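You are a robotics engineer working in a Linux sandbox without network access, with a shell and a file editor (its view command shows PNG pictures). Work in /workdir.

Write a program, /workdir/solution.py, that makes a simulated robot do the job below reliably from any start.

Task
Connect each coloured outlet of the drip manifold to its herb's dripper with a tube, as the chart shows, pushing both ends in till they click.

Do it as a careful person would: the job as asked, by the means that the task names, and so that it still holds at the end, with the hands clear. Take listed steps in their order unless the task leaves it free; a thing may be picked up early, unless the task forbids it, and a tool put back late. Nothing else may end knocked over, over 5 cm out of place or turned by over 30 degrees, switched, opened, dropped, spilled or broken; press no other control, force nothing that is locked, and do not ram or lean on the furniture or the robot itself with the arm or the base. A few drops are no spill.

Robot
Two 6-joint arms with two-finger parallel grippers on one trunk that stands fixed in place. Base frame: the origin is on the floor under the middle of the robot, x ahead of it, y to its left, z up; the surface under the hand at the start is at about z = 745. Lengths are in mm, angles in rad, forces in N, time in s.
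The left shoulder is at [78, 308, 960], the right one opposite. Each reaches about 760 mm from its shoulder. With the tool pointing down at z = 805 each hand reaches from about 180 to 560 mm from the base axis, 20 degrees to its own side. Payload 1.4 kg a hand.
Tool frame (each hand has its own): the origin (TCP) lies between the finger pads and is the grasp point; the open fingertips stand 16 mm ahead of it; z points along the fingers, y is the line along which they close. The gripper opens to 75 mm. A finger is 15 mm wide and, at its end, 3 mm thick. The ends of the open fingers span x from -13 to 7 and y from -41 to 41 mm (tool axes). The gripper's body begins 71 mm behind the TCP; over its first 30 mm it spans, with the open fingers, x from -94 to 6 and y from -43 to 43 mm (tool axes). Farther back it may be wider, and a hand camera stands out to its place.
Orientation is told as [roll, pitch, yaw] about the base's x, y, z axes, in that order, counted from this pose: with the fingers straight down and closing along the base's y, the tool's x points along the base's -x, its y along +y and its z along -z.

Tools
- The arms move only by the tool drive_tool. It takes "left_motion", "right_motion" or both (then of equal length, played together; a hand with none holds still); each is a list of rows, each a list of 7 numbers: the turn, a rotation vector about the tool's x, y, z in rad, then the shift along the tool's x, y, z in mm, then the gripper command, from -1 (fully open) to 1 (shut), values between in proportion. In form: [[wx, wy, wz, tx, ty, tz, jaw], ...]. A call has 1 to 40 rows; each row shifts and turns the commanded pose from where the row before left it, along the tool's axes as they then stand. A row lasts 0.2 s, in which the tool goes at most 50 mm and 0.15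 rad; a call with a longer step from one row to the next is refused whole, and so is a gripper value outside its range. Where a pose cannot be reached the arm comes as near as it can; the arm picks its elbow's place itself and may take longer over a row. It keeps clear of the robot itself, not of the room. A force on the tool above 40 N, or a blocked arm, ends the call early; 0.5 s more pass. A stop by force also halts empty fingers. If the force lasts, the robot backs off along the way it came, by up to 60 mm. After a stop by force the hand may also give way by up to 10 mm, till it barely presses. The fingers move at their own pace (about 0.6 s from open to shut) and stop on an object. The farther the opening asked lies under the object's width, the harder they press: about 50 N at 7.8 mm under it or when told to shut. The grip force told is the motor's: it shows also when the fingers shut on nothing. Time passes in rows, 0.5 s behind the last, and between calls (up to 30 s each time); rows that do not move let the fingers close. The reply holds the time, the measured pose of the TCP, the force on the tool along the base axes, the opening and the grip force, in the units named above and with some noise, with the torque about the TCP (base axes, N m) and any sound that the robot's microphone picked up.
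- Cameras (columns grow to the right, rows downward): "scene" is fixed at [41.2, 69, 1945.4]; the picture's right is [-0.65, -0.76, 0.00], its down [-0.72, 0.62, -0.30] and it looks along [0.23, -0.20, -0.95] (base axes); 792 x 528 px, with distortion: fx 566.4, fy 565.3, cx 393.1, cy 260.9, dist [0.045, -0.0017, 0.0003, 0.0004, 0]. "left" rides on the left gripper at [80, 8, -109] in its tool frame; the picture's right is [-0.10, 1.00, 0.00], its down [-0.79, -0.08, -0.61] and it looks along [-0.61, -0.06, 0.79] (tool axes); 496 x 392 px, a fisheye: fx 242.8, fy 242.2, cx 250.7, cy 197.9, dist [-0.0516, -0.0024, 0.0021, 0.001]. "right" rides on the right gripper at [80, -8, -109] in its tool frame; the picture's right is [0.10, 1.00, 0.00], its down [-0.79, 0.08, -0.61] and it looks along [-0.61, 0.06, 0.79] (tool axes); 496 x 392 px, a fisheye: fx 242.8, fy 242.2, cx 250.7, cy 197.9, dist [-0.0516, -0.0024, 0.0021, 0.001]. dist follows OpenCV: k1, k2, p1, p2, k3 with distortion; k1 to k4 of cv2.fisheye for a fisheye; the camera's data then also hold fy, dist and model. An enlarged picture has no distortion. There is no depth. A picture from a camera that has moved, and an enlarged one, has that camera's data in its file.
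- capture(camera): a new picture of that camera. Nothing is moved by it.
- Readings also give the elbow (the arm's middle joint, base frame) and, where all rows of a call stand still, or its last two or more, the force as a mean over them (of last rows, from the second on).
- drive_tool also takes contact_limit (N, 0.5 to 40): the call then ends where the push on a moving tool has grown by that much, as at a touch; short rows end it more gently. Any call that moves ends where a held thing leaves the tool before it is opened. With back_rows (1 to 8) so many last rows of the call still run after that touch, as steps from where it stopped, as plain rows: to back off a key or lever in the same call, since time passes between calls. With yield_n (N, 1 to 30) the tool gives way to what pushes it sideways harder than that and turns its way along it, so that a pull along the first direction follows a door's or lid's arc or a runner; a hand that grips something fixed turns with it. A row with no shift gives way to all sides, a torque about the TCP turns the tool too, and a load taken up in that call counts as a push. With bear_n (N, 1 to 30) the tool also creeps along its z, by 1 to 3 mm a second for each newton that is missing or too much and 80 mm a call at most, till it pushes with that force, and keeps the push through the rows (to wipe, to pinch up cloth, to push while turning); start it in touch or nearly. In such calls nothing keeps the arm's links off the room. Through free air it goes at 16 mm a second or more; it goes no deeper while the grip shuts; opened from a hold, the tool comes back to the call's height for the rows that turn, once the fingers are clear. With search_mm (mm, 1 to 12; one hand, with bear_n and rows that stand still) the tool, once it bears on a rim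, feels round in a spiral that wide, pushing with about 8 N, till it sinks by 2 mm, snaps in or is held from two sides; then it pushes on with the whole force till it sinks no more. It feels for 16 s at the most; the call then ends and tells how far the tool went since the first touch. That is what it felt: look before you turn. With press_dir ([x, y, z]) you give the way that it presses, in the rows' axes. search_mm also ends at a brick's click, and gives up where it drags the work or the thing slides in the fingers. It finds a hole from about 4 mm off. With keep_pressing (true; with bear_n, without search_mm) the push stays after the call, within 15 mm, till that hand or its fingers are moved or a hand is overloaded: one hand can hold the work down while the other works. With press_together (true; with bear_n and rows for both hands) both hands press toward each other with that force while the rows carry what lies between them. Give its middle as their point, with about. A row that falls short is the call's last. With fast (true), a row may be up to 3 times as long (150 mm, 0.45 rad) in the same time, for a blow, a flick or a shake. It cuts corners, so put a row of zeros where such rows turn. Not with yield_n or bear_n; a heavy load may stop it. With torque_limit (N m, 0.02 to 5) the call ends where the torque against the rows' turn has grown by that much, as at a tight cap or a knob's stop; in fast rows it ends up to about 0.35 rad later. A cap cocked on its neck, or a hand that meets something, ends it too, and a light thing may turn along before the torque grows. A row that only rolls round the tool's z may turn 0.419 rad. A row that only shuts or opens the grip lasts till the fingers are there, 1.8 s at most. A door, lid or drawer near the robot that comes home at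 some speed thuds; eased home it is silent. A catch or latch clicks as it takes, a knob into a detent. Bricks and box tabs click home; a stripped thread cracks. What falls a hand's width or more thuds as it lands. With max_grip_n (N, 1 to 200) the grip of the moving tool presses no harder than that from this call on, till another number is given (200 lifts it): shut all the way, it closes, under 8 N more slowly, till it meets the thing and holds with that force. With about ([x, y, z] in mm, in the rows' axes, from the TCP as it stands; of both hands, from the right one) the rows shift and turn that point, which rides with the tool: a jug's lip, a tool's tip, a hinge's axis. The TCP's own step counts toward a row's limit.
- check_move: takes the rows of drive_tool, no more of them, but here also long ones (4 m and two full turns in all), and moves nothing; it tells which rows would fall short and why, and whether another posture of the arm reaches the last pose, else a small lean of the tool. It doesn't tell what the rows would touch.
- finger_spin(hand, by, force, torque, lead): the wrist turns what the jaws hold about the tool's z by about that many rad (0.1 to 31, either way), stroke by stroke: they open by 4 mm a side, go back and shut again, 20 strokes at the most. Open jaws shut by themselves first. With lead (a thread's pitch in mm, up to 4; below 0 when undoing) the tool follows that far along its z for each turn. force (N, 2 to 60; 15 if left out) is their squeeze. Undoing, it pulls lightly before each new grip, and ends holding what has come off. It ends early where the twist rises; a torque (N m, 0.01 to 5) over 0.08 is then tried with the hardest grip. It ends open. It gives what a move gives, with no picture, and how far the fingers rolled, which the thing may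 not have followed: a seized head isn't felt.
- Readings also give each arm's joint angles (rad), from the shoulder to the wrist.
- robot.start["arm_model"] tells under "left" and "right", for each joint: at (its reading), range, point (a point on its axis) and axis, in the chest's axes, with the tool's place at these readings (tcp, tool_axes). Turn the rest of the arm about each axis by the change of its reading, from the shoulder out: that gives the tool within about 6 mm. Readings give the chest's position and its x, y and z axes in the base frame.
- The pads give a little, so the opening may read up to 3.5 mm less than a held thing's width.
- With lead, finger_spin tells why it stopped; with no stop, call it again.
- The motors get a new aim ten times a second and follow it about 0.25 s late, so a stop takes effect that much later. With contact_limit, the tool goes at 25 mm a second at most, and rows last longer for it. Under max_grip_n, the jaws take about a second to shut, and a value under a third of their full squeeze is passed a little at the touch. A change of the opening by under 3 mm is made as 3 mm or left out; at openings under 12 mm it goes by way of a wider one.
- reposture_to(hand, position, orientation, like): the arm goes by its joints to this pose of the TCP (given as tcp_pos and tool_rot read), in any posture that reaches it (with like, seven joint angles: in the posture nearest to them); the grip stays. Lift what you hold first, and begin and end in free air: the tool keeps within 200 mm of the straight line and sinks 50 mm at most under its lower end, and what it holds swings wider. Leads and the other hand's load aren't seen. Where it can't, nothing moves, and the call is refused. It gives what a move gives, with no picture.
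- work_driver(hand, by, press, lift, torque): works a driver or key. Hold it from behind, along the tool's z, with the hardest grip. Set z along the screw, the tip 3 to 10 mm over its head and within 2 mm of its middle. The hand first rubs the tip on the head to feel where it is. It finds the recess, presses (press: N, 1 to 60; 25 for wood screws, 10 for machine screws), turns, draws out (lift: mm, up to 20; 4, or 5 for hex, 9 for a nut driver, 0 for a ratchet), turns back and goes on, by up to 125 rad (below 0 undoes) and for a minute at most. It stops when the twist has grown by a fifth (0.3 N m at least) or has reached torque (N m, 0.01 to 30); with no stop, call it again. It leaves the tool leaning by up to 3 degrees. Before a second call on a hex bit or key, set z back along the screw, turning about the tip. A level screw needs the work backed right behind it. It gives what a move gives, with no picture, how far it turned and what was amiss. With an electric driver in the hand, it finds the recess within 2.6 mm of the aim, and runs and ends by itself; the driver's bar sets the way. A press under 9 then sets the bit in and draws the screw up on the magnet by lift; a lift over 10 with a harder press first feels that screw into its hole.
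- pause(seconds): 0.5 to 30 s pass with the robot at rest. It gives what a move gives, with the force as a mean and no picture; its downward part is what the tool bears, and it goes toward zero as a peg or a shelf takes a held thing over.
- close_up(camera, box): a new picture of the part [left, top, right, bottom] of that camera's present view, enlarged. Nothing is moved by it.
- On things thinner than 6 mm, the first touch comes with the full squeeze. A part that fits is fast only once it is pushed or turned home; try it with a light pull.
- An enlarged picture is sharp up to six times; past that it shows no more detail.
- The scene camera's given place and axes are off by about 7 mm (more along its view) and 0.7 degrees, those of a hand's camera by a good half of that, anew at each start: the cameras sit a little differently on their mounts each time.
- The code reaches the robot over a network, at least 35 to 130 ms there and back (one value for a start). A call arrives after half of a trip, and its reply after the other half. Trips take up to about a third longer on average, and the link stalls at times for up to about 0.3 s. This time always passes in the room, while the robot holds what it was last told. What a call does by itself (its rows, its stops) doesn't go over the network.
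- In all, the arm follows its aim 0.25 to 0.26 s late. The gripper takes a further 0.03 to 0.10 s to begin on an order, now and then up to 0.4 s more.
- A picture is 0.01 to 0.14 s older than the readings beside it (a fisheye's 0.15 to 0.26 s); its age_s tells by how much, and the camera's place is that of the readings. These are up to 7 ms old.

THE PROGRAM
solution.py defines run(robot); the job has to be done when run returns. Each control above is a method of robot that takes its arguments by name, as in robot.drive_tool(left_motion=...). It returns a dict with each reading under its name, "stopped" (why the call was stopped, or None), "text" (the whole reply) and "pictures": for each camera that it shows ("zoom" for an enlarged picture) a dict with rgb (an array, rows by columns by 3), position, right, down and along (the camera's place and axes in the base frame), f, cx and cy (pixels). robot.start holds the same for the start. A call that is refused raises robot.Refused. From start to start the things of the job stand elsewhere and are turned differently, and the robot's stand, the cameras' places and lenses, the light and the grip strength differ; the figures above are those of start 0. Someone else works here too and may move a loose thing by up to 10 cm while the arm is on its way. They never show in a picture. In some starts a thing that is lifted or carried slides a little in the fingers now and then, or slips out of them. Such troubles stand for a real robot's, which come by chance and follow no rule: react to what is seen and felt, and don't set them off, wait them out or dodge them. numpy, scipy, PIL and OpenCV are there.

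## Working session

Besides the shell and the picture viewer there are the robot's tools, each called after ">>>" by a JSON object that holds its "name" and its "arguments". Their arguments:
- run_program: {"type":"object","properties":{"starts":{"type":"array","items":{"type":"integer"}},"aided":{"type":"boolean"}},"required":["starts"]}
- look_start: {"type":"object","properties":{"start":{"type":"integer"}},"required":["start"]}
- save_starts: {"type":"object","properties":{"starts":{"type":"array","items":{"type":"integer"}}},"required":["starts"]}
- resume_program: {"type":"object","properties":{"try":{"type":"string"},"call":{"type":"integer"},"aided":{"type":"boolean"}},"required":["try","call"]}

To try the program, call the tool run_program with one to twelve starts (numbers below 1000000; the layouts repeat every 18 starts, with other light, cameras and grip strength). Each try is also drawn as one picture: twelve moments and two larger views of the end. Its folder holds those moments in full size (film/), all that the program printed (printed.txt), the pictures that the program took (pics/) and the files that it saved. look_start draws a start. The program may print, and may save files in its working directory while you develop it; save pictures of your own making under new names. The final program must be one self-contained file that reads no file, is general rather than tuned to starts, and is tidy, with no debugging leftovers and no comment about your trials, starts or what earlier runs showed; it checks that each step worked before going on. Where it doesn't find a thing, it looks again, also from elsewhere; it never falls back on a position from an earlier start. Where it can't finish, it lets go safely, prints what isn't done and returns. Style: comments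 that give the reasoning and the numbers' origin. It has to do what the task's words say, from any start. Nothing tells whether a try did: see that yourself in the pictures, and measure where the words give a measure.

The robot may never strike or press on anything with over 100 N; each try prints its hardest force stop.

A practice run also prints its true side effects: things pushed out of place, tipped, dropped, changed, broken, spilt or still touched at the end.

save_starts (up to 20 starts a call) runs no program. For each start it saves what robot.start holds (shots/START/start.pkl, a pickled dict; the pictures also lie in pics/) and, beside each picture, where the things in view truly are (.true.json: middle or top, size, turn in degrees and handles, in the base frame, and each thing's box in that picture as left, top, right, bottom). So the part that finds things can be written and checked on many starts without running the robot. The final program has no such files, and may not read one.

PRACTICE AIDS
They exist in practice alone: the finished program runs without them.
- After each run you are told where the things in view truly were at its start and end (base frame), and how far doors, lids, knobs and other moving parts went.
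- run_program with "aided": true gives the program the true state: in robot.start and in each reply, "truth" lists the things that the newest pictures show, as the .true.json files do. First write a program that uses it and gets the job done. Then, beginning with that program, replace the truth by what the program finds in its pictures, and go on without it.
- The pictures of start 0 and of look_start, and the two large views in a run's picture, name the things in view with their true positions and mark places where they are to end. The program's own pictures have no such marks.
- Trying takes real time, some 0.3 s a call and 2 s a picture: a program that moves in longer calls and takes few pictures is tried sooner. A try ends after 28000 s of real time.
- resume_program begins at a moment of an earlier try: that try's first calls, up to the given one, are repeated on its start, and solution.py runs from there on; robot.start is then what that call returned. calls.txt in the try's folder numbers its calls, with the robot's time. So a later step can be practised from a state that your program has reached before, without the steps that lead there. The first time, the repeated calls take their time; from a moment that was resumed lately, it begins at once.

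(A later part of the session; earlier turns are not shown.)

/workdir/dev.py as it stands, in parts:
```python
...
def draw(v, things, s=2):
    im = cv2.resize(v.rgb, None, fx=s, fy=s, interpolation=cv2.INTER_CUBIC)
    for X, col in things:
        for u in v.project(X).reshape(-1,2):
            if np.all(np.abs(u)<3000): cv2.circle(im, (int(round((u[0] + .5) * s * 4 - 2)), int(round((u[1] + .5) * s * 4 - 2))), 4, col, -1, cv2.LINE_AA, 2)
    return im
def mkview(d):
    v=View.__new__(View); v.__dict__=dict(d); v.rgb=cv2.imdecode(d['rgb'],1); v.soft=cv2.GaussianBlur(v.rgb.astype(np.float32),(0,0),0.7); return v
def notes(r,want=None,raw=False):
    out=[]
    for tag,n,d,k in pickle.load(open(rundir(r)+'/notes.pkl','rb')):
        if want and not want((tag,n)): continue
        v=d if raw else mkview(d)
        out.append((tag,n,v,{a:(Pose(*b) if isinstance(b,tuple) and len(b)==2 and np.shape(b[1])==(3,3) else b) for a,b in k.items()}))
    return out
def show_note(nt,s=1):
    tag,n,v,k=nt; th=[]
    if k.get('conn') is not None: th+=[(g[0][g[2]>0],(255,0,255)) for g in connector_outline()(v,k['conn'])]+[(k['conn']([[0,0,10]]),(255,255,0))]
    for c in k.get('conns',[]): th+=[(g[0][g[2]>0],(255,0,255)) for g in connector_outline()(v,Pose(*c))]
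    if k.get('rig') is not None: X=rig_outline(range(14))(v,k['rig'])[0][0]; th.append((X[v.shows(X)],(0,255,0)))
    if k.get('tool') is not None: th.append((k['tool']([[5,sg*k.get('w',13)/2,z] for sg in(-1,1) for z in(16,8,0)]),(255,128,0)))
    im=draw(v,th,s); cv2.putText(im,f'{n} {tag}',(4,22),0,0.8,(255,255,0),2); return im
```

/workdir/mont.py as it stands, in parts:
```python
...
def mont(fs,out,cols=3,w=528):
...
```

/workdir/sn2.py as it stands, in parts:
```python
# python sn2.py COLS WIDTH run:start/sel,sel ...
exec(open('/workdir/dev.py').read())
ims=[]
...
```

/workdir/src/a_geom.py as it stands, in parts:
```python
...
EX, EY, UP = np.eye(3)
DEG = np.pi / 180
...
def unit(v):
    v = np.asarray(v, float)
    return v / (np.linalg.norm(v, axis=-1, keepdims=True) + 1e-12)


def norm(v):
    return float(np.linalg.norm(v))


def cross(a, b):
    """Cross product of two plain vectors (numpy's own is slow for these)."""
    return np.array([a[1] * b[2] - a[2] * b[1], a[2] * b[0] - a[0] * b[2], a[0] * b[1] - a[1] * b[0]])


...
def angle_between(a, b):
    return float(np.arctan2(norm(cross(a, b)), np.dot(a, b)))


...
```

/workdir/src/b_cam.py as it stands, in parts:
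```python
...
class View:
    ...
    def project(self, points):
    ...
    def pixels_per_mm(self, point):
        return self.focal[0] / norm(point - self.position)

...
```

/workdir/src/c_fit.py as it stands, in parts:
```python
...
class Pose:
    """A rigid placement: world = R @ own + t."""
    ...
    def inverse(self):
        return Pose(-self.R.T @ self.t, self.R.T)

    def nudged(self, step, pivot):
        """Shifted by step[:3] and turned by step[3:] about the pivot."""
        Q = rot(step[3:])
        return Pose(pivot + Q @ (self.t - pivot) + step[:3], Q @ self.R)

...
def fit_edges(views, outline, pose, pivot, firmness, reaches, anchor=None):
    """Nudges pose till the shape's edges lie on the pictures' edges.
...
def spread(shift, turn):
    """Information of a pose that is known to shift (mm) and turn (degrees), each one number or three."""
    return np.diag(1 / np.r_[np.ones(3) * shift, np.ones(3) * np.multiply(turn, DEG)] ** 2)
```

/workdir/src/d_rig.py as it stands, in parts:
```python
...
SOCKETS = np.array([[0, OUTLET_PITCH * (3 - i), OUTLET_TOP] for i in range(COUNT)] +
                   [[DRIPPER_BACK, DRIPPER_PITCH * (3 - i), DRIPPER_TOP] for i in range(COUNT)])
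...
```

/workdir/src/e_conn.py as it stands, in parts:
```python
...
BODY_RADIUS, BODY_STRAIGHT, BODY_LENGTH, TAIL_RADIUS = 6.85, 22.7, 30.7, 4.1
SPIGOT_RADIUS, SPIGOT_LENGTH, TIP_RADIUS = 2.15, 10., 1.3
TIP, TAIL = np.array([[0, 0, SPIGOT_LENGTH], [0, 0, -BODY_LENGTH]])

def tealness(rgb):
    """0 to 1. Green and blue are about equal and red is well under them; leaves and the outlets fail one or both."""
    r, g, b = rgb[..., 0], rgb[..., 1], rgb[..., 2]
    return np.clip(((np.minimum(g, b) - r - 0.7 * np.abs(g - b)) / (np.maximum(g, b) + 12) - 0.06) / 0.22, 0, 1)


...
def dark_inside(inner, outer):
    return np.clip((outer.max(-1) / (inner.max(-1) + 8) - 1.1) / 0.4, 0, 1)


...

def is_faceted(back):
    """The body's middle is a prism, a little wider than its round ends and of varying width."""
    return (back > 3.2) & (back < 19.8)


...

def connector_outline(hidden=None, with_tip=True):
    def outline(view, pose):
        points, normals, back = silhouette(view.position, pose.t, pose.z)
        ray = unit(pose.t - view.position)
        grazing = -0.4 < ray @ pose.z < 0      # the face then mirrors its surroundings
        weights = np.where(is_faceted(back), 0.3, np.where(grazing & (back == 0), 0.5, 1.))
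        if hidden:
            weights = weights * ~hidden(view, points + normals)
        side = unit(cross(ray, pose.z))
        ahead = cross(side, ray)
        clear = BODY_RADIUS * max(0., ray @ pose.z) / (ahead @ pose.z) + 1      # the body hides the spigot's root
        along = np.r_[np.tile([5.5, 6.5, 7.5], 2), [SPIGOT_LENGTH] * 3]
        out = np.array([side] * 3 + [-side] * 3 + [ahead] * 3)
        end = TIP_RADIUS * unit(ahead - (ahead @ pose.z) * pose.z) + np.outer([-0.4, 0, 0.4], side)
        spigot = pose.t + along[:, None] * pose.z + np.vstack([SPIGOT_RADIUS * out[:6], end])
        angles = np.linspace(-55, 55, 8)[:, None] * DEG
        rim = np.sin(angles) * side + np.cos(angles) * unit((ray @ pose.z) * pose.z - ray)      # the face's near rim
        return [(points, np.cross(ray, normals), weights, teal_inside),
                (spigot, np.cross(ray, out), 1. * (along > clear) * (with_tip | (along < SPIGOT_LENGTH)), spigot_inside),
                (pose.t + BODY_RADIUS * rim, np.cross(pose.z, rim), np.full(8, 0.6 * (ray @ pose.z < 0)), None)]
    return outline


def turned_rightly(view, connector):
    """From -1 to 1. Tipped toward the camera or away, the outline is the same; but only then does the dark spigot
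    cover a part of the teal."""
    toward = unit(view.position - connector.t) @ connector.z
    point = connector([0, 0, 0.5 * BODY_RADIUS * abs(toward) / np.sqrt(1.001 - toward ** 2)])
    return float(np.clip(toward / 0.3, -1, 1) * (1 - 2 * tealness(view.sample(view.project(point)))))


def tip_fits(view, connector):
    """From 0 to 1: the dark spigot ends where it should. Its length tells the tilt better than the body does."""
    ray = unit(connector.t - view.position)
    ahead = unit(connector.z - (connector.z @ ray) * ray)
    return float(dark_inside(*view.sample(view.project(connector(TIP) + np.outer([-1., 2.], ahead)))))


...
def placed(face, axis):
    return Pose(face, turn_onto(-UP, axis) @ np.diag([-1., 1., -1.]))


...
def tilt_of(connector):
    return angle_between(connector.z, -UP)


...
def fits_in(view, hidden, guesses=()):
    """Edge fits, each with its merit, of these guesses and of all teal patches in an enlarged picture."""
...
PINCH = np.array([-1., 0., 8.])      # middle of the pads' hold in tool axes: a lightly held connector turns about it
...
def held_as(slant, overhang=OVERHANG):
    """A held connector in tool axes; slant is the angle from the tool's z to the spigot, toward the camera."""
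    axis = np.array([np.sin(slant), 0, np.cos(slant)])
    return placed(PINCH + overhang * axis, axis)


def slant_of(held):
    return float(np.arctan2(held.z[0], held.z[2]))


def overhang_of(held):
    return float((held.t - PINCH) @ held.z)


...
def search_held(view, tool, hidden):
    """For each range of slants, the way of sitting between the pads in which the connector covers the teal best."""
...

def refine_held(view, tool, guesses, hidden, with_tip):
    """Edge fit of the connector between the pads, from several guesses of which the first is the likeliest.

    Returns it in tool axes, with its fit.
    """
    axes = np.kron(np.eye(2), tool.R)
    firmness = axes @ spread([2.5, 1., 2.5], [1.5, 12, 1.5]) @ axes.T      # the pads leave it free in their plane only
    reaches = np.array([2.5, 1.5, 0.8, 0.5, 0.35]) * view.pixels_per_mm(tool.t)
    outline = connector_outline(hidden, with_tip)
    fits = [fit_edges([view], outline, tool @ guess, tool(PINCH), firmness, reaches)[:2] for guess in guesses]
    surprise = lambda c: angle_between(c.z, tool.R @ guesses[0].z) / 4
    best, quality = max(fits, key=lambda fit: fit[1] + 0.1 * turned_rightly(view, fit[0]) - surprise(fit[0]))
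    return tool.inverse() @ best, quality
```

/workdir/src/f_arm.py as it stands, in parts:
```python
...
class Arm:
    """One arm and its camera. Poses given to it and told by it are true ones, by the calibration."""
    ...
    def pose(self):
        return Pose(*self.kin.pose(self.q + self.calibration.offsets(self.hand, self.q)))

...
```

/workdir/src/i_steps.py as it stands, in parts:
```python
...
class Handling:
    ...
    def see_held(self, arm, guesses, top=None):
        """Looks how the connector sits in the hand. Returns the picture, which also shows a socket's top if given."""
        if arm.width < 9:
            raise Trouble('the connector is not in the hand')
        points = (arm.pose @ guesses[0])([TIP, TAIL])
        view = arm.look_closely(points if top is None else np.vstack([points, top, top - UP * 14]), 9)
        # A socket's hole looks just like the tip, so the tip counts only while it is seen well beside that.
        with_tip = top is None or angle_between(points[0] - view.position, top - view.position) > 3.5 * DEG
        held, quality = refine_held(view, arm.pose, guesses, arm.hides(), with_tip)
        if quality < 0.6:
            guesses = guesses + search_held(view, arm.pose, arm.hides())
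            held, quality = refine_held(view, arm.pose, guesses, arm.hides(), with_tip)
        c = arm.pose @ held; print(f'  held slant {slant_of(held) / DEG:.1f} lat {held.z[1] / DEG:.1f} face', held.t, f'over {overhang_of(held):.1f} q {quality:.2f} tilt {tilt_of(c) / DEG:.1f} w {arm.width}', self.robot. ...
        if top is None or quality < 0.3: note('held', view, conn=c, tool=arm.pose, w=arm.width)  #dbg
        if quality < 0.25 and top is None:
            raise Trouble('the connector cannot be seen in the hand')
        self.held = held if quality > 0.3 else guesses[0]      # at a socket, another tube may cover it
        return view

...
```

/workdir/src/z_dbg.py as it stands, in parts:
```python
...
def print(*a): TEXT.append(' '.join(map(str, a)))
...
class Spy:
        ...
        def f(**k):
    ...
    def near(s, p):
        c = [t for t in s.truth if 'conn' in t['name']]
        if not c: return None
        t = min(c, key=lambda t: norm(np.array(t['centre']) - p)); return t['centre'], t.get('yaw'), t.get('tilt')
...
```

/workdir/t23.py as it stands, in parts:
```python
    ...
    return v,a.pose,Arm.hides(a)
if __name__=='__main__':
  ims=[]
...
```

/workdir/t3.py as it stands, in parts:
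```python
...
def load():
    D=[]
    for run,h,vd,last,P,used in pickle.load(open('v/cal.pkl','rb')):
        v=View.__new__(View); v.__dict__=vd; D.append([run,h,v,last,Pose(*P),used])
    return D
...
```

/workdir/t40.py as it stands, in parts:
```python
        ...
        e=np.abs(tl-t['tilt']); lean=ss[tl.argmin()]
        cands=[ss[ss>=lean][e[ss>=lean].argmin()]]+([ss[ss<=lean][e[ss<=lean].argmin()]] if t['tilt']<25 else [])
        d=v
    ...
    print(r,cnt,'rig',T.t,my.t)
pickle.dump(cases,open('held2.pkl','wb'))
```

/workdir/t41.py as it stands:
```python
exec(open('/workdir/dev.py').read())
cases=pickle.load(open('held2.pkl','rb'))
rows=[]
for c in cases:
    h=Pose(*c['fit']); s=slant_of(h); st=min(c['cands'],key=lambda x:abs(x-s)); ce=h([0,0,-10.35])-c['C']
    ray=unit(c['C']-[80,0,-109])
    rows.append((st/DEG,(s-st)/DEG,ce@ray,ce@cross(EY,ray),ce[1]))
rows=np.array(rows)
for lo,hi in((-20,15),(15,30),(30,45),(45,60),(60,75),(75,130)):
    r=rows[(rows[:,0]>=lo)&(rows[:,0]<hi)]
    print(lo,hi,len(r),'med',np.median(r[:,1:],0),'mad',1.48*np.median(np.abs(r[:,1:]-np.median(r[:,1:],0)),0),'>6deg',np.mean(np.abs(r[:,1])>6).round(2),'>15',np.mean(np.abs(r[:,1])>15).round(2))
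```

```bash
cd /workdir; cat > t42.py <<'E'
exec(open('/workdir/dev.py').read())
cases=pickle.load(open('held2.pkl','rb'))
def truthpose(c,s):
    ax=np.array([np.sin(s),0,np.cos(s)]); return placed(c['C']+10.35*ax,ax)
def tile(c,h,label=''):
    v=mkview(c['view']); tool=Pose(*c['tool']); s=slant_of(h); st=min(c['cands'],key=lambda x:abs(x-s))
    cc=tool@h
    th=[(g[0][g[2]>0],(255,0,255)) for g in connector_outline()(v,cc)]
    im=draw(v,th,1); p=v.project(cc([0,0,-10.35])); r=int(30*v.pixels_per_mm(cc.t))
    im=cv2.getRectSubPix(im,(int(1.2*r),2*r),tuple(map(float,p))); im=cv2.resize(im,(240,400))
    im=(255*(im/255.)**0.7).astype(np.uint8)
    cv2.putText(im,f"{c['run']}/{c['n']}",(2,14),0,0.5,(255,255,0),1); cv2.putText(im,f"{s/DEG:.0f} true {st/DEG:.0f} {label}",(2,30),0,0.5,(255,255,0),1); return im
if __name__=='__main__':
    ims=[]
    for c in cases:
        h=Pose(*c['fit']); s=slant_of(h); st=min(c['cands'],key=lambda x:abs(x-s))
        if abs(s-st)>7.5*DEG and c['seated'] not in (807,855): ims.append(tile(c,h))
    print(len(ims)); mont(ims[::max(1,len(ims)//32)][:32],'v/a.png',8,240)
E
python t42.py
```

```text
53
```

View /workdir/v/a.png

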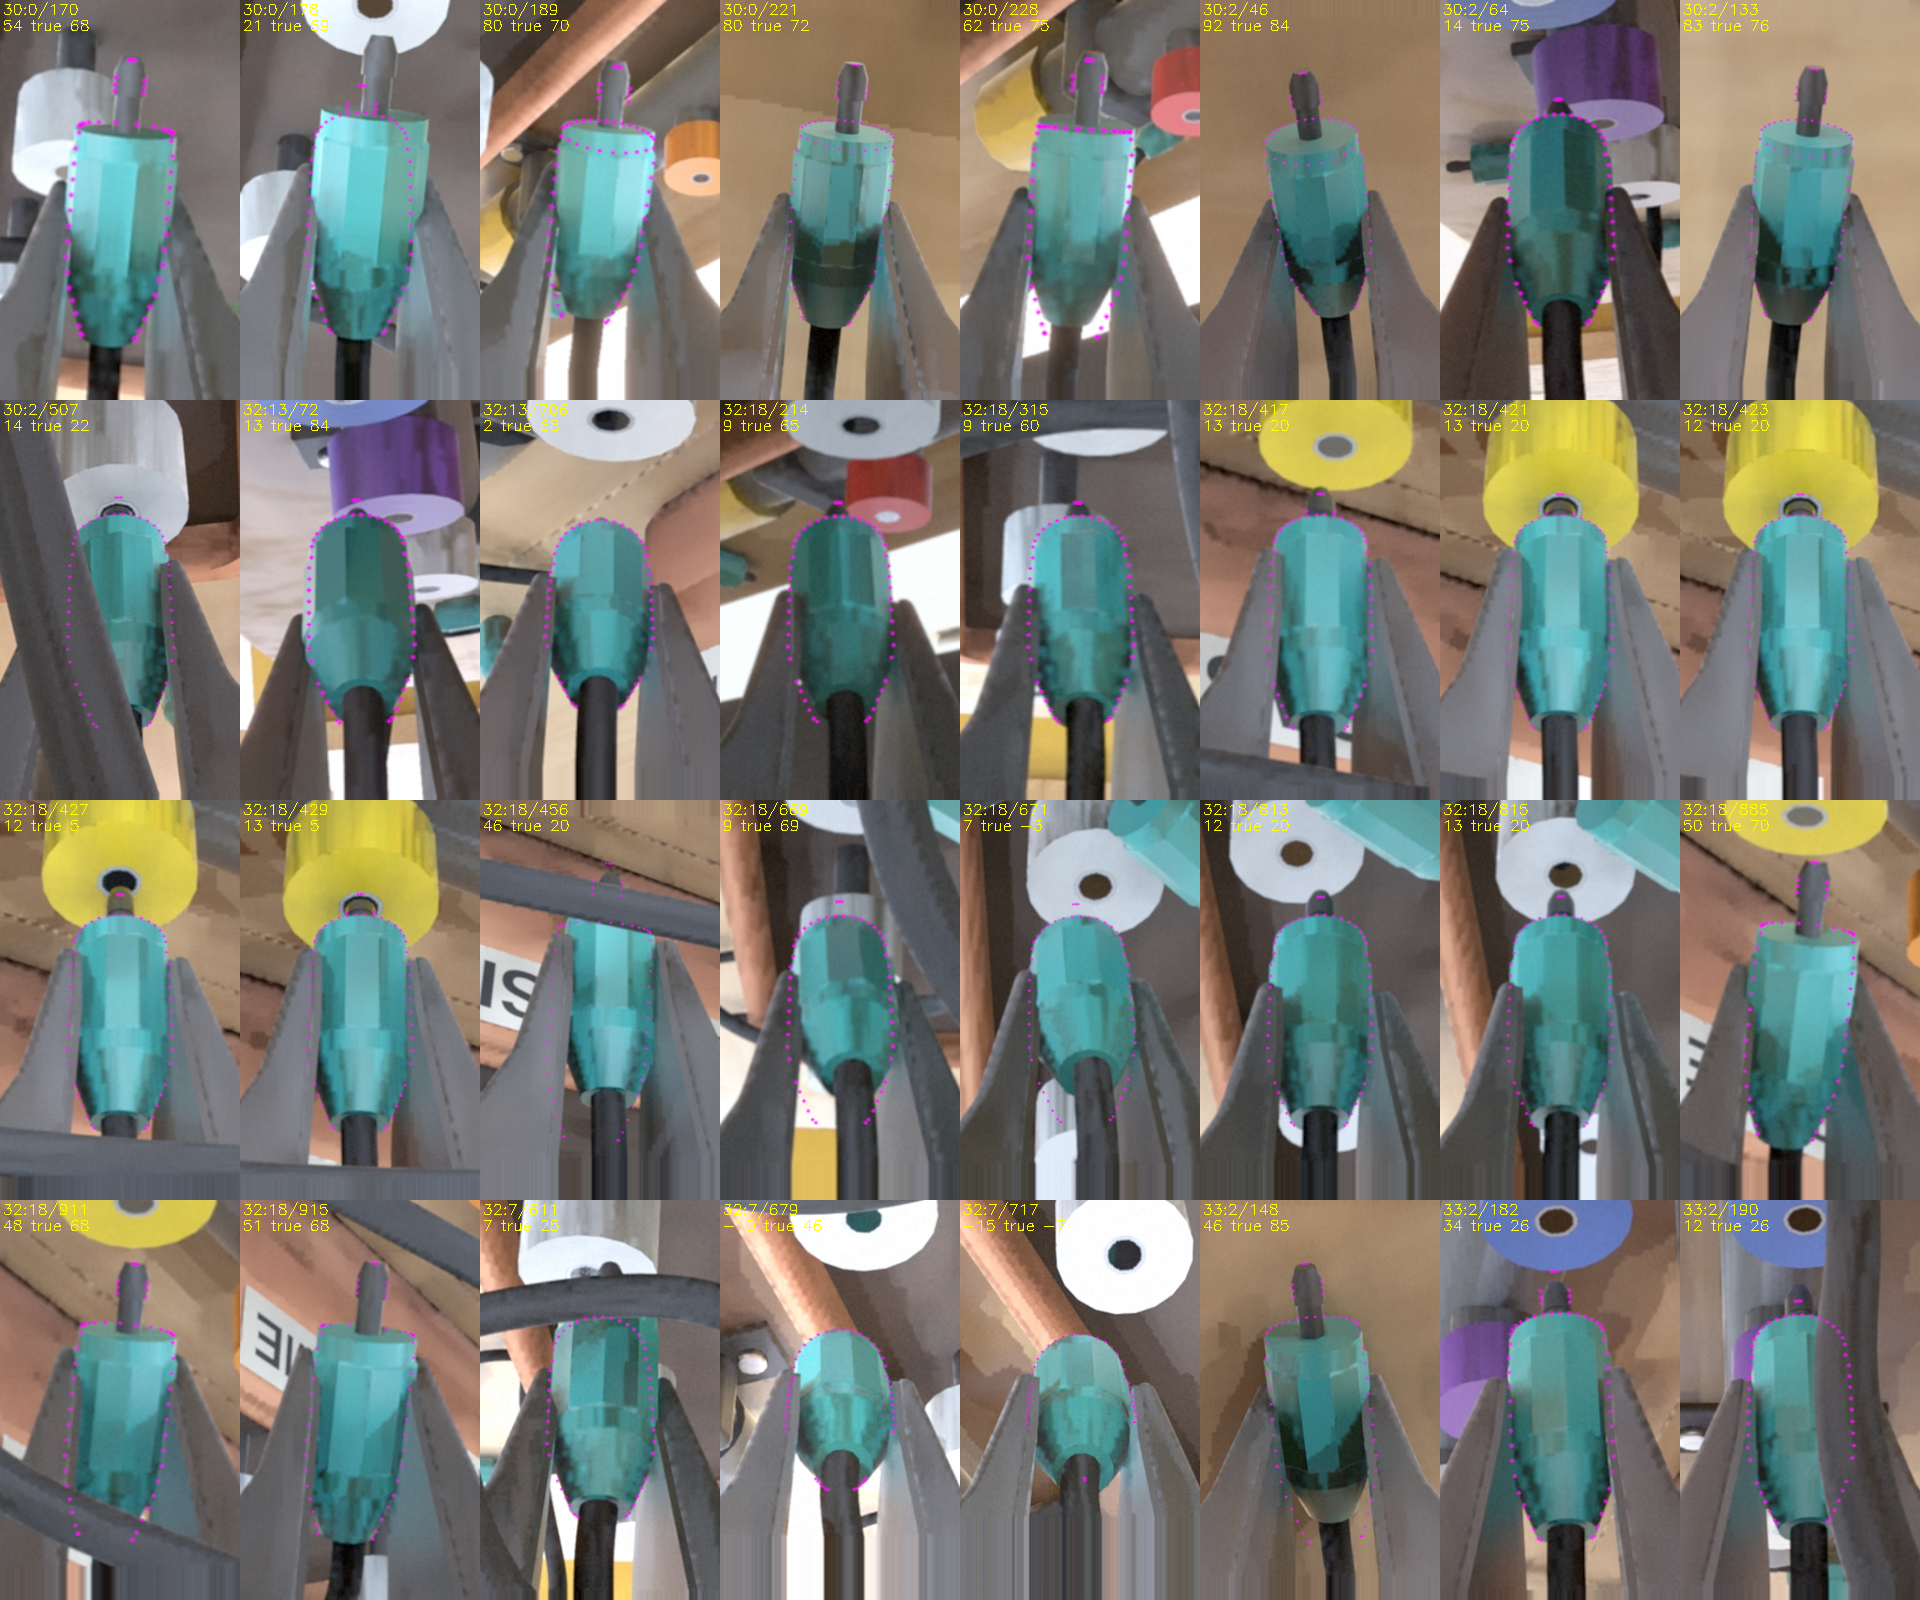

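```bash
cd /workdir; cp -r src old/src_033; sed -i "s/+(\[ss\[ss<=lean\]\[e\[ss<=lean\].argmin()\]\] if t\['tilt'\]<25 else \[\])/+[ss[ss<=lean][e[ss<=lean].argmin()]]/" t40.py; python t40.py 30:0 30:2 32:13 32:18 32:6 32:7 33:2 33:13 >/dev/null; python t41.py
python - <<'E'
s=open('/workdir/src/e_conn.py').read()
s=s.replace('''SPIGOT_RADIUS, SPIGOT_LENGTH, TIP_RADIUS = 2.15, 10., 1.3
''','''NECK_RADIUS, SPIGOT_RADIUS, SPIGOT_LENGTH, TIP_RADIUS, TUBE_RADIUS = 1.75, 2.15, 10., 1.3, 2.5
''')
s=s.replace('''def is_faceted(back):''','''def rubber_outside(inner, outer):
    """Gate for where the tube or the spigot joins the body; both are darker than it and have no colour."""
    return np.maximum(np.clip((tealness(inner) - tealness(outer)) / 0.4, 0, 1), dark_inside(outer, inner) * (1 - tealness(outer)))


def is_faceted(back):''')
s=s.replace('''        angles = np.linspace(-55, 55, 8)[:, None] * DEG
        rim = np.sin(angles) * side + np.cos(angles) * unit((ray @ pose.z) * pose.z - ray)      # the face's near rim
        return [(points, np.cross(ray, normals), weights, teal_inside),
                (spigot, np.cross(ray, out), 1. * (along > clear) * (with_tip | (along < SPIGOT_LENGTH)), spigot_inside),
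                (pose.t + BODY_RADIUS * rim, np.cross(pose.z, rim), np.full(8, 0.6 * (ray @ pose.z < 0)), None)]
''','''        near = lambda angles: np.outer(np.sin(angles), side) + np.outer(np.cos(angles), unit((ray @ pose.z) * pose.z - ray))
        rim, joint = near(np.linspace(-55, 55, 8) * DEG), near(np.array([-22, 0, 22]) * DEG)
        faces_us, tail_shows = ray @ pose.z < 0, (pose(TAIL) - view.position) @ pose.z > 0
        joints = np.vstack([pose(TAIL) + (TUBE_RADIUS if tail_shows else TAIL_RADIUS) * joint, pose.t + NECK_RADIUS * joint])
        return [(points, np.cross(ray, normals), weights, teal_inside),
                (spigot, np.cross(ray, out), 1. * (along > clear) * (with_tip | (along < SPIGOT_LENGTH)), spigot_inside),
                (pose.t + BODY_RADIUS * rim, np.cross(pose.z, rim), np.full(8, 0.6 * faces_us), None),
                (joints, np.cross(ray, np.repeat([-ahead, ahead], 3, 0)), JW * np.repeat([1., faces_us], 3), rubber_outside)]
''')
s=s.replace("def connector_outline(","JW=2.\ndef connector_outline(")
open('/workdir/src/e_conn.py','w').write(s)
E
cat > t43.py <<'E'
exec(open('/workdir/t42.py').read().split("if __name__")[0])
exec(os.environ.get('X',''))
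def hides(tool,w):
    class A: pass
    a=A(); a.pose=tool; a.width=w; return Arm.hides(a)
def see(c,guesses):
    v=mkview(c['view']); tool=Pose(*c['tool']); hid=hides(tool,c['w'])
    rig=Pose(*c['rig']); tip=(tool@guesses[0])(TIP); top=min(rig(SOCKETS),key=lambda p:norm(p-tip))
    with_tip=c['tag']=='held' or angle_between(tip-v.position,top-v.position)>3.5*DEG
    return SEE(v,tool,guesses,hid,with_tip)
def SEE0(v,tool,guesses,hid,with_tip):
    h,q=refine_held(v,tool,guesses,hid,with_tip)
    if q<0.6: h,q=refine_held(v,tool,guesses+search_held(v,tool,hid),hid,with_tip)
    return h,q
SEE=globals().get('fit_held',SEE0)
rng=np.random.default_rng(0); rows=[]; bad=[]; t0=time.time(); sig=float(os.environ.get('SIG',6))
for i,c in enumerate(cases):
    noise=rng.normal(size=3)
    if c['seated'] in (807,855) or i%int(os.environ.get('STEP',1)): continue
    h0=Pose(*c['fit']); st=min(c['cands'],key=lambda x:abs(x-slant_of(h0)))
    if c['run']=='30:0' and c['n']==178: st=max(c['cands'])
    tp=truthpose(c,st); hinge=tp([0,0,-overhang_of(tp)]); g=held_as(st+sig*DEG*noise[0])
    g=Pose(hinge+overhang_of(tp)*g.z+1.5*np.array([noise[1],0,noise[2]]),g.R)
    h,q=see(c,[g]); s=slant_of(h); st=min(c['cands'],key=lambda x:abs(x-s)) if abs(c['cands'][0]-c['cands'][1])<30*DEG else st
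    ce=h([0,0,-10.35])-c['C']; ray=unit(c['C']-[80,0,-109])
    rows.append((st/DEG,(s-st)/DEG,ce@ray,ce@cross(EY,ray),ce[1],q))
    if abs(s-st)>7*DEG: bad.append(tile(c,h,f'q{q:.2f}'))
rows=np.array(rows); print('t/case',(time.time()-t0)/len(rows))
for lo,hi in((-30,15),(15,30),(30,60),(60,75),(75,130),(-30,130)):
    r=rows[(rows[:,0]>=lo)&(rows[:,0]<hi)]
    print(lo,hi,len(r),'med',np.median(r[:,1:],0),'mad',1.48*np.median(np.abs(r[:,1:]-np.median(r[:,1:],0)),0),'>6deg',np.mean(np.abs(r[:,1])>6).round(3),'>12',np.mean(np.abs(r[:,1])>12).round(3))
if bad: mont(bad[::max(1,len(bad)//24)][:24],'v/a.png',8,200)
E
export OMP_NUM_THREADS=1; (X="JW=0." python t43.py > /tmp/o1 &  X="JW=2." python t43.py > /tmp/o2; wait); cat /tmp/o1 /tmp/o2
```

```text
-20 15 115 med [ 0.36 -4.42 -0.16 -0.38] mad [4.34 3.7  0.46 0.52] >6deg 0.12 >15 0.03
15 30 244 med [-0.49  1.16 -0.06 -0.01] mad [1.39 1.94 0.42 0.41] >6deg 0.1 >15 0.01
30 45 70 med [-0.02  2.03 -0.13  0.15] mad [1.46 1.41 0.42 0.43] >6deg 0.0 >15 0.0
45 60 14 med [ 0.8   3.06  0.02 -0.01] mad [2.02 1.04 0.61 0.32] >6deg 0.0 >15 0.0
60 75 102 med [-0.38  3.14 -0.28  0.15] mad [2.53 2.09 0.67 0.69] >6deg 0.21 >15 0.05
75 130 79 med [ 0.45  1.38 -0.32  0.42] mad [1.36 1.94 0.63 0.94] >6deg 0.09 >15 0.05
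t/case 0.033560487069847725
-30 15 91 med [-0.92 -1.48 -0.02 -0.11  0.8 ] mad [1.41 2.15 0.34 0.62 0.1 ] >6deg 0.044 >12 0.033
15 30 223 med [-0.69  0.66 -0.07 -0.06  0.8 ] mad [1.21 1.41 0.4  0.39 0.09] >6deg 0.054 >12 0.018
30 60 70 med [ 0.19  2.02 -0.15  0.07  0.79] mad [1.3  1.4  0.37 0.38 0.08] >6deg 0.029 >12 0.0
60 75 103 med [-0.19  2.85 -0.27  0.14  0.71] mad [1.92 1.59 0.7  0.65 0.08] >6deg 0.078 >12 0.01
75 130 79 med [ 0.24  1.53 -0.34  0.4   0.7 ] mad [1.43 1.82 0.63 0.96 0.09] >6deg 0.063 >12 0.013
-30 130 566 med [-0.4   0.97 -0.16  0.04  0.76] mad [1.48 1.96 0.45 0.5  0.11] >6deg 0.055 >12 0.016
t/case 0.03706930340810715
-30 15 88 med [-1.16 -0.96 -0.03 -0.1   0.83] mad [1.01 2.24 0.39 0.6  0.08] >6deg 0.045 >12 0.034
15 30 227 med [-0.61  0.77 -0.08  0.01  0.8 ] mad [1.31 1.68 0.39 0.43 0.1 ] >6deg 0.022 >12 0.004
30 60 69 med [-0.07  1.45 -0.19  0.12  0.79] mad [1.   0.97 0.46 0.41 0.06] >6deg 0.014 >12 0.0
60 75 103 med [ 0.1   2.12 -0.37  0.15  0.72] mad [1.3  1.45 0.6  0.73 0.11] >6deg 0.078 >12 0.019
75 130 79 med [ 0.4   1.2  -0.41  0.42  0.74] mad [1.19 1.25 0.7  0.9  0.11] >6deg 0.076 >12 0.025
-30 130 566 med [-0.28  1.06 -0.19  0.05  0.78] mad [1.35 1.71 0.45 0.51 0.1 ] >6deg 0.042 >12 0.014
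```

```bash
cd /workdir; export OMP_NUM_THREADS=1; python t43.py >/dev/null
```

```text
(no output)
```

View /workdir/v/a.png

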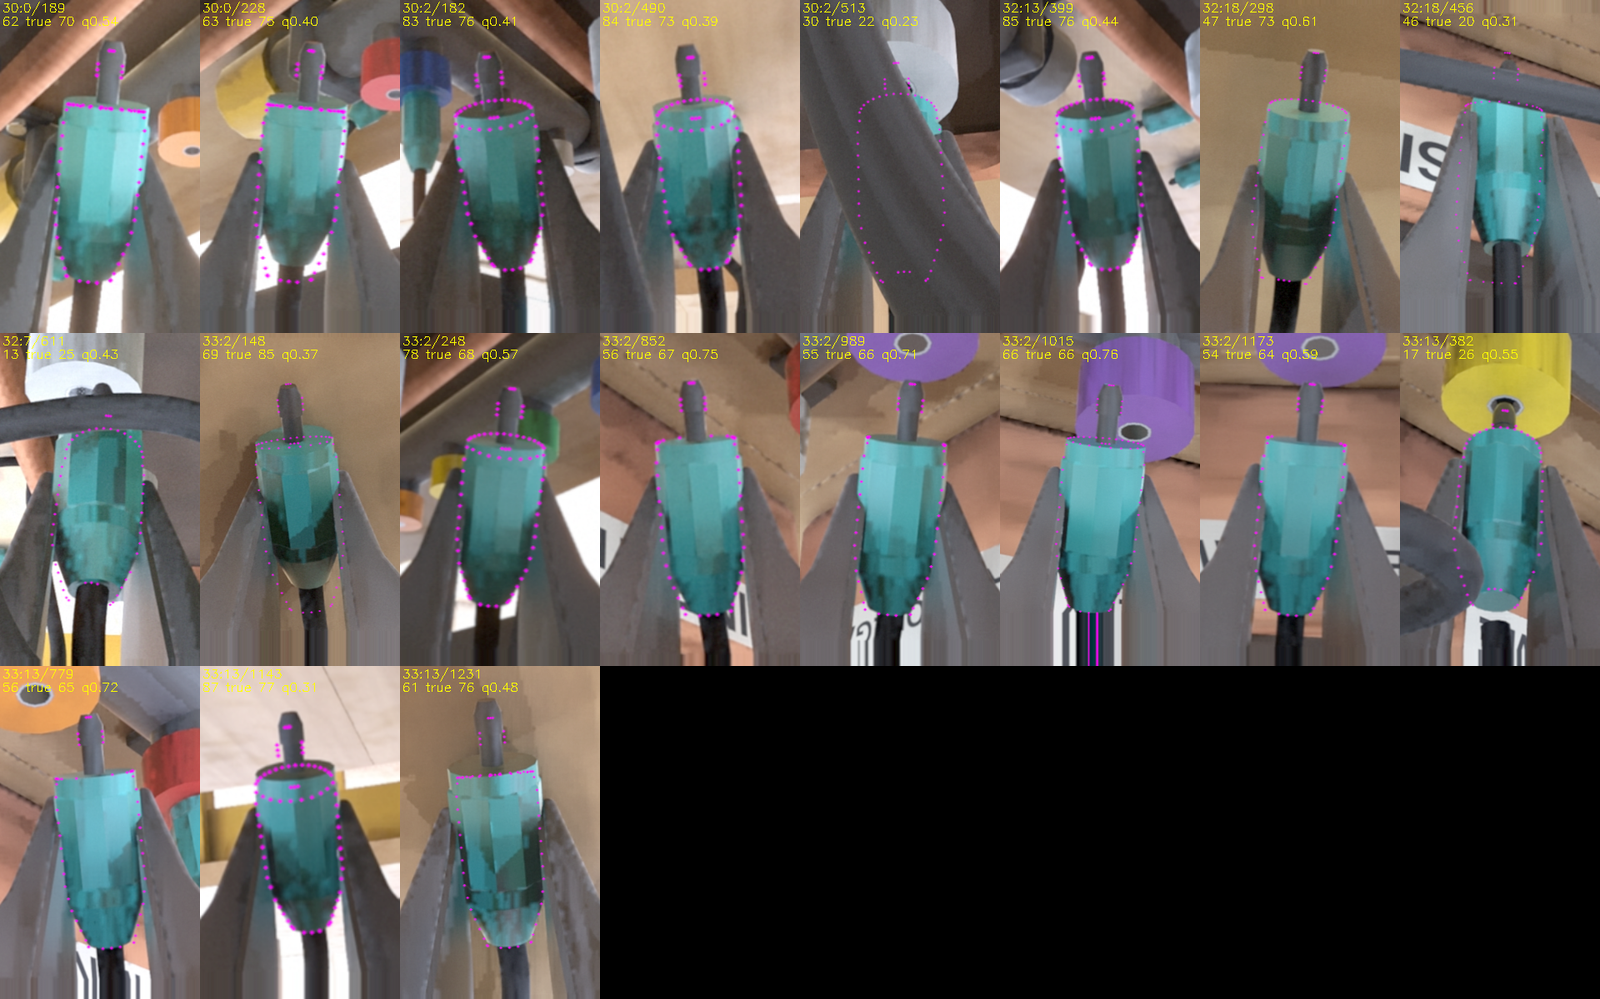

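```bash
cd /workdir; cat > x1.py <<'E'
TW=0.15; SUR=4; THR=0.8; OFFS=(0,-9,9); SH=(0,-2,2)
def fit_held(view,tool,guesses,hidden,with_tip):
    axes = np.kron(np.eye(2), tool.R)
    firmness = axes @ spread([2.5, 1., 2.5], [1.5, 12, 1.5]) @ axes.T
    scale=view.pixels_per_mm(tool.t)
    outline = connector_outline(hidden, with_tip)
    def fit(guess,reaches):
        c,q=fit_edges([view], outline, tool @ guess, tool(PINCH), firmness, np.array(reaches)*scale)[:2]
        return q+0.1*turned_rightly(view,c)+TW*with_tip*(tip_fits(view,c)-1)-angle_between(c.z, tool.R @ guesses[0].z)/SUR, q, c
    key=lambda f:f[0]
    best=max((fit(g,[2.5,1.5,0.8,0.5,0.35]) for g in guesses),key=key)
    if best[1]<0.6: best=max([best]+[fit(g,[2.5,1.5,0.8,0.5,0.35]) for g in search_held(view,tool,hidden)],key=key)
    if best[0]<THR:
        h=tool.inverse()@best[2]
        best=max([best]+[fit(h.nudged(np.r_[sh*h.z,0,off*DEG,0],PINCH),[1.2,0.8,0.5,0.35]) for off in OFFS for sh in SH],key=key)
    return tool.inverse()@best[2],best[1]
E
export OMP_NUM_THREADS=1; (X="exec(open('x1.py').read())" python t43.py > /tmp/o1 &  X="exec(open('x1.py').read());OFFS=(0,-12,12);SH=(0,-1.5,1.5);TW=0.25" python t43.py > /tmp/o2; wait); cat /tmp/o1 /tmp/o2
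```

```text
t/case 0.06665382916009047
-30 15 89 med [-1.22 -0.97  0.03 -0.1   0.84] mad [0.86 2.02 0.41 0.59 0.06] >6deg 0.034 >12 0.034
15 30 225 med [-0.61  0.79 -0.09  0.01  0.81] mad [1.15 1.68 0.39 0.43 0.09] >6deg 0.022 >12 0.004
30 60 70 med [-0.07  1.55 -0.16  0.12  0.8 ] mad [1.04 1.06 0.44 0.41 0.06] >6deg 0.0 >12 0.0
60 75 103 med [ 0.19  1.91 -0.36  0.09  0.76] mad [1.   1.38 0.52 0.73 0.07] >6deg 0.058 >12 0.0
75 130 79 med [ 0.38  1.12 -0.4   0.43  0.76] mad [1.19 1.28 0.63 0.91 0.1 ] >6deg 0.013 >12 0.0
-30 130 566 med [-0.25  1.05 -0.18  0.05  0.79] mad [1.27 1.69 0.46 0.52 0.08] >6deg 0.027 >12 0.007
t/case 0.06721951093774803
-30 15 89 med [-1.16 -1.08  0.04 -0.1   0.84] mad [0.82 2.17 0.43 0.57 0.06] >6deg 0.034 >12 0.034
15 30 226 med [-0.57  0.85 -0.09  0.    0.81] mad [1.2  1.63 0.39 0.44 0.09] >6deg 0.027 >12 0.009
30 60 69 med [-0.07  1.45 -0.14  0.14  0.8 ] mad [1.01 0.97 0.42 0.4  0.05] >6deg 0.0 >12 0.0
60 75 103 med [ 0.16  1.94 -0.36  0.07  0.76] mad [1.05 1.44 0.51 0.7  0.07] >6deg 0.049 >12 0.0
75 130 79 med [ 0.38  1.12 -0.4   0.43  0.75] mad [1.17 1.31 0.66 0.9  0.11] >6deg 0.038 >12 0.013
-30 130 566 med [-0.24  1.06 -0.17  0.05  0.8 ] mad [1.25 1.71 0.45 0.52 0.08] >6deg 0.03 >12 0.011
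```

```bash
cd /workdir; python - <<'E'
s=open('/workdir/src/e_conn.py').read()
s=s.replace('''        grazing = -0.4 < ray @ pose.z < 0      # the face then mirrors its surroundings
        weights = np.where(is_faceted(back), 0.3, np.where(grazing & (back == 0), 0.5, 1.))
''','''        mirrors = (back == 0) & (-0.4 < ray @ pose.z < 0)      # at a grazing view the face has the surroundings' colour
        weights = np.where(is_faceted(back), 0.3, np.where(mirrors, MW, 1.))
''')
s=s.replace('''        return [(points, np.cross(ray, normals), weights, teal_inside),
''','''        return [(points, np.cross(ray, normals), weights * ~mirrors, teal_inside),
                (points, np.cross(ray, normals), weights * mirrors, None),
''').replace("JW=2.\n","JW=2.;MW=0.5\n")
open('/workdir/src/e_conn.py','w').write(s)
E
export OMP_NUM_THREADS=1; (X="exec(open('x1.py').read())" python t43.py > /tmp/o1 &  X="exec(open('x1.py').read());MW=0.8;THR=0.85" python t43.py > /tmp/o2; wait); cat /tmp/o1 /tmp/o2
```

```text
t/case 0.06913478088041919
-30 15 89 med [-1.22 -0.97  0.03 -0.1   0.84] mad [0.86 2.02 0.41 0.59 0.06] >6deg 0.034 >12 0.034
15 30 225 med [-0.61  0.79 -0.09  0.01  0.81] mad [1.15 1.68 0.39 0.43 0.09] >6deg 0.022 >12 0.004
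30 60 70 med [-0.07  1.55 -0.16  0.12  0.8 ] mad [1.04 1.06 0.44 0.41 0.05] >6deg 0.0 >12 0.0
60 75 103 med [ 0.19  1.94 -0.37  0.06  0.76] mad [0.78 1.31 0.57 0.71 0.09] >6deg 0.019 >12 0.0
75 130 79 med [ 0.37  1.17 -0.4   0.43  0.77] mad [1.09 1.3  0.67 0.93 0.09] >6deg 0.013 >12 0.0
-30 130 566 med [-0.24  1.09 -0.18  0.05  0.8 ] mad [1.23 1.67 0.47 0.51 0.08] >6deg 0.019 >12 0.007
t/case 0.07585897294034386
-30 15 89 med [-1.23 -0.97  0.03 -0.1   0.84] mad [0.87 1.98 0.41 0.59 0.06] >6deg 0.034 >12 0.034
15 30 225 med [-0.6   0.85 -0.09  0.01  0.81] mad [1.08 1.7  0.39 0.43 0.08] >6deg 0.022 >12 0.004
30 60 70 med [-0.13  1.6  -0.17  0.13  0.8 ] mad [1.09 1.07 0.45 0.39 0.05] >6deg 0.014 >12 0.0
60 75 103 med [ 0.07  2.08 -0.37  0.07  0.77] mad [0.81 1.39 0.56 0.73 0.07] >6deg 0.029 >12 0.0
75 130 79 med [ 0.23  1.24 -0.39  0.42  0.78] mad [1.04 1.19 0.65 0.93 0.08] >6deg 0.013 >12 0.0
-30 130 566 med [-0.32  1.14 -0.18  0.05  0.8 ] mad [1.21 1.69 0.47 0.51 0.07] >6deg 0.023 >12 0.007
```

```bash
cd /workdir; python - <<'E'
s=open('/workdir/src/e_conn.py').read()
s=s.replace("JW=2.;MW=0.5\n","").replace("MW, 1.","0.5, 1.").replace("JW * np.repeat([1., faces_us], 3)","2 * np.repeat([1., faces_us], 3)")
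i=s.index("def refine_held(")
s=s[:i]+'''def fit_held(view, tool, guesses, hidden, with_tip):
    """Edge fit of the connector between the pads, from several guesses of which the first is the likeliest.

    Returns it in tool axes, with its fit.
    """
    axes = np.kron(np.eye(2), tool.R)
    firmness = axes @ spread([2.5, 1., 2.5], [1.5, 12, 1.5]) @ axes.T      # the pads leave it free in their plane only
    outline, scale = connector_outline(hidden, with_tip), view.pixels_per_mm(tool.t)

    def fit(guess, *reaches):
        found, quality, _ = fit_edges([view], outline, tool @ guess, tool(PINCH), firmness,
                                      np.array([*reaches, 0.8, 0.5, 0.35]) * scale)
        merit = quality + 0.1 * turned_rightly(view, found) + 0.15 * with_tip * (tip_fits(view, found) - 1)
        return merit - angle_between(found.z, tool.R @ guesses[0].z) / 4, quality, tool.inverse() @ found

    best_of = lambda *fits: max(fits, key=lambda fit: fit[0])
    best = best_of(*(fit(guess, 2.5, 1.5) for guess in guesses))
    if best[1] < 0.6:
        best = best_of(best, *(fit(guess, 2.5, 1.5) for guess in search_held(view, tool, hidden)))
    if best[0] < 0.8:      # the face's two rims lie close together, and the fit may have caught the wrong one
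        best = best_of(best, *(fit(best[2].nudged(np.r_[shift * best[2].z, turn * DEG * EY], PINCH), 1.2)
                               for turn in (0, -9, 9) for shift in (0, -2, 2)))
    return best[2], best[1]
'''
open('/workdir/src/e_conn.py','w').write(s)
s=open('/workdir/src/i_steps.py').read()
s=s.replace('''        held, quality = refine_held(view, arm.pose, guesses, arm.hides(), with_tip)
        if quality < 0.6:
            guesses = guesses + search_held(view, arm.pose, arm.hides())
            held, quality = refine_held(view, arm.pose, guesses, arm.hides(), with_tip)
''','''        held, quality = fit_held(view, arm.pose, guesses, arm.hides(), with_tip)
''')
open('/workdir/src/i_steps.py','w').write(s)
E
cat > t44.py <<'E'
# resting fits against truth
exec(open('/workdir/t42.py').read().split("cases=")[0])
if os.environ.get('OLD'): exec(open('old/src_033/e_conn.py').read())
def hides(tool,w):
    class A: pass
    a=A(); a.pose=tool; a.width=w; return Arm.hides(a)
rows=[]; ims=[]
for r in sys.argv[1:]:
    L=log(r)
    for tag,n,d,k in notes(r,lambda t:t[0]=='rest',raw=True):
        c=k['conn']; ts=[t for t in L[n][2].get('truth',[]) if 'conn' in t['name']]
        t=min(ts,key=lambda t:norm(np.array(t['centre'])-c([0,0,-10])))
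        if norm(np.array(t['centre'])-c([0,0,-10]))>22: continue
        v=mkview(d); hid=hides(k['tool'],k['w'])
        f,m=max(fits_in(v,hid,[]) or [(c,0)],key=lambda x:x[1]-norm(x[0].t-c.t)/100)
        e=min(tilt_of(f),np.pi-tilt_of(f))/DEG-t['tilt']; rows.append((t['tilt'],e,m))
        if abs(e)>10: ims.append(show_note((tag,n,v,dict(k,conn=f))))
rows=np.array(rows)
for lo,hi in((0,45),(45,80),(80,91)):
    r=rows[(rows[:,0]>=lo)&(rows[:,0]<hi)]
    print(lo,hi,len(r),np.median(r[:,1:],0),1.48*np.median(np.abs(r[:,1]-np.median(r[:,1]))),'>6',np.mean(abs(r[:,1])>6).round(3),'>12',np.mean(abs(r[:,1])>12).round(3))
if ims and not os.environ.get('OLD'): mont(ims[:15],'v/a.png',5,320)
E
export OMP_NUM_THREADS=1; SIG=25 python t43.py | tail -7; (OLD=1 python t44.py 33:2 33:13 32:18 32:7 32:13 > /tmp/o1 &  python t44.py 33:2 33:13 32:18 32:7 32:13 > /tmp/o2; wait); cat /tmp/o1 /tmp/o2
```

```text
t/case 0.10233051701063824
-30 15 90 med [-1.24 -1.8  -0.04 -0.13  0.84] mad [0.97 2.4  0.4  0.55 0.08] >6deg 0.078 >12 0.067
15 30 225 med [-0.58  0.76 -0.12  0.03  0.81] mad [1.33 1.8  0.42 0.44 0.08] >6deg 0.031 >12 0.009
30 60 69 med [-0.01  1.46 -0.18  0.14  0.8 ] mad [1.02 0.98 0.43 0.42 0.06] >6deg 0.0 >12 0.0
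60 75 103 med [ 0.13  1.96 -0.36  0.05  0.76] mad [0.92 1.37 0.56 0.79 0.08] >6deg 0.078 >12 0.029
75 130 79 med [ 0.35  1.21 -0.4   0.46  0.78] mad [1.23 1.29 0.65 0.89 0.09] >6deg 0.051 >12 0.051
-30 130 566 med [-0.26  0.98 -0.2   0.07  0.8 ] mad [1.35 1.86 0.48 0.54 0.08] >6deg 0.046 >12 0.027
0 45 19 [2.03 0.84] 2.3619629990515953 >6 0.211 >12 0.105
45 80 84 [0.55 0.96] 2.100773169961039 >6 0.167 >12 0.083
80 91 93 [-1.71  1.04] 0.6305763036317268 >6 0.075 >12 0.065
0 45 19 [0.99 0.87] 1.3573666622359664 >6 0.105 >12 0.105
45 80 84 [0.93 0.99] 1.3288586055242584 >6 0.143 >12 0.071
80 91 93 [-1.24  1.05] 0.4947843730664437 >6 0.054 >12 0.054
```

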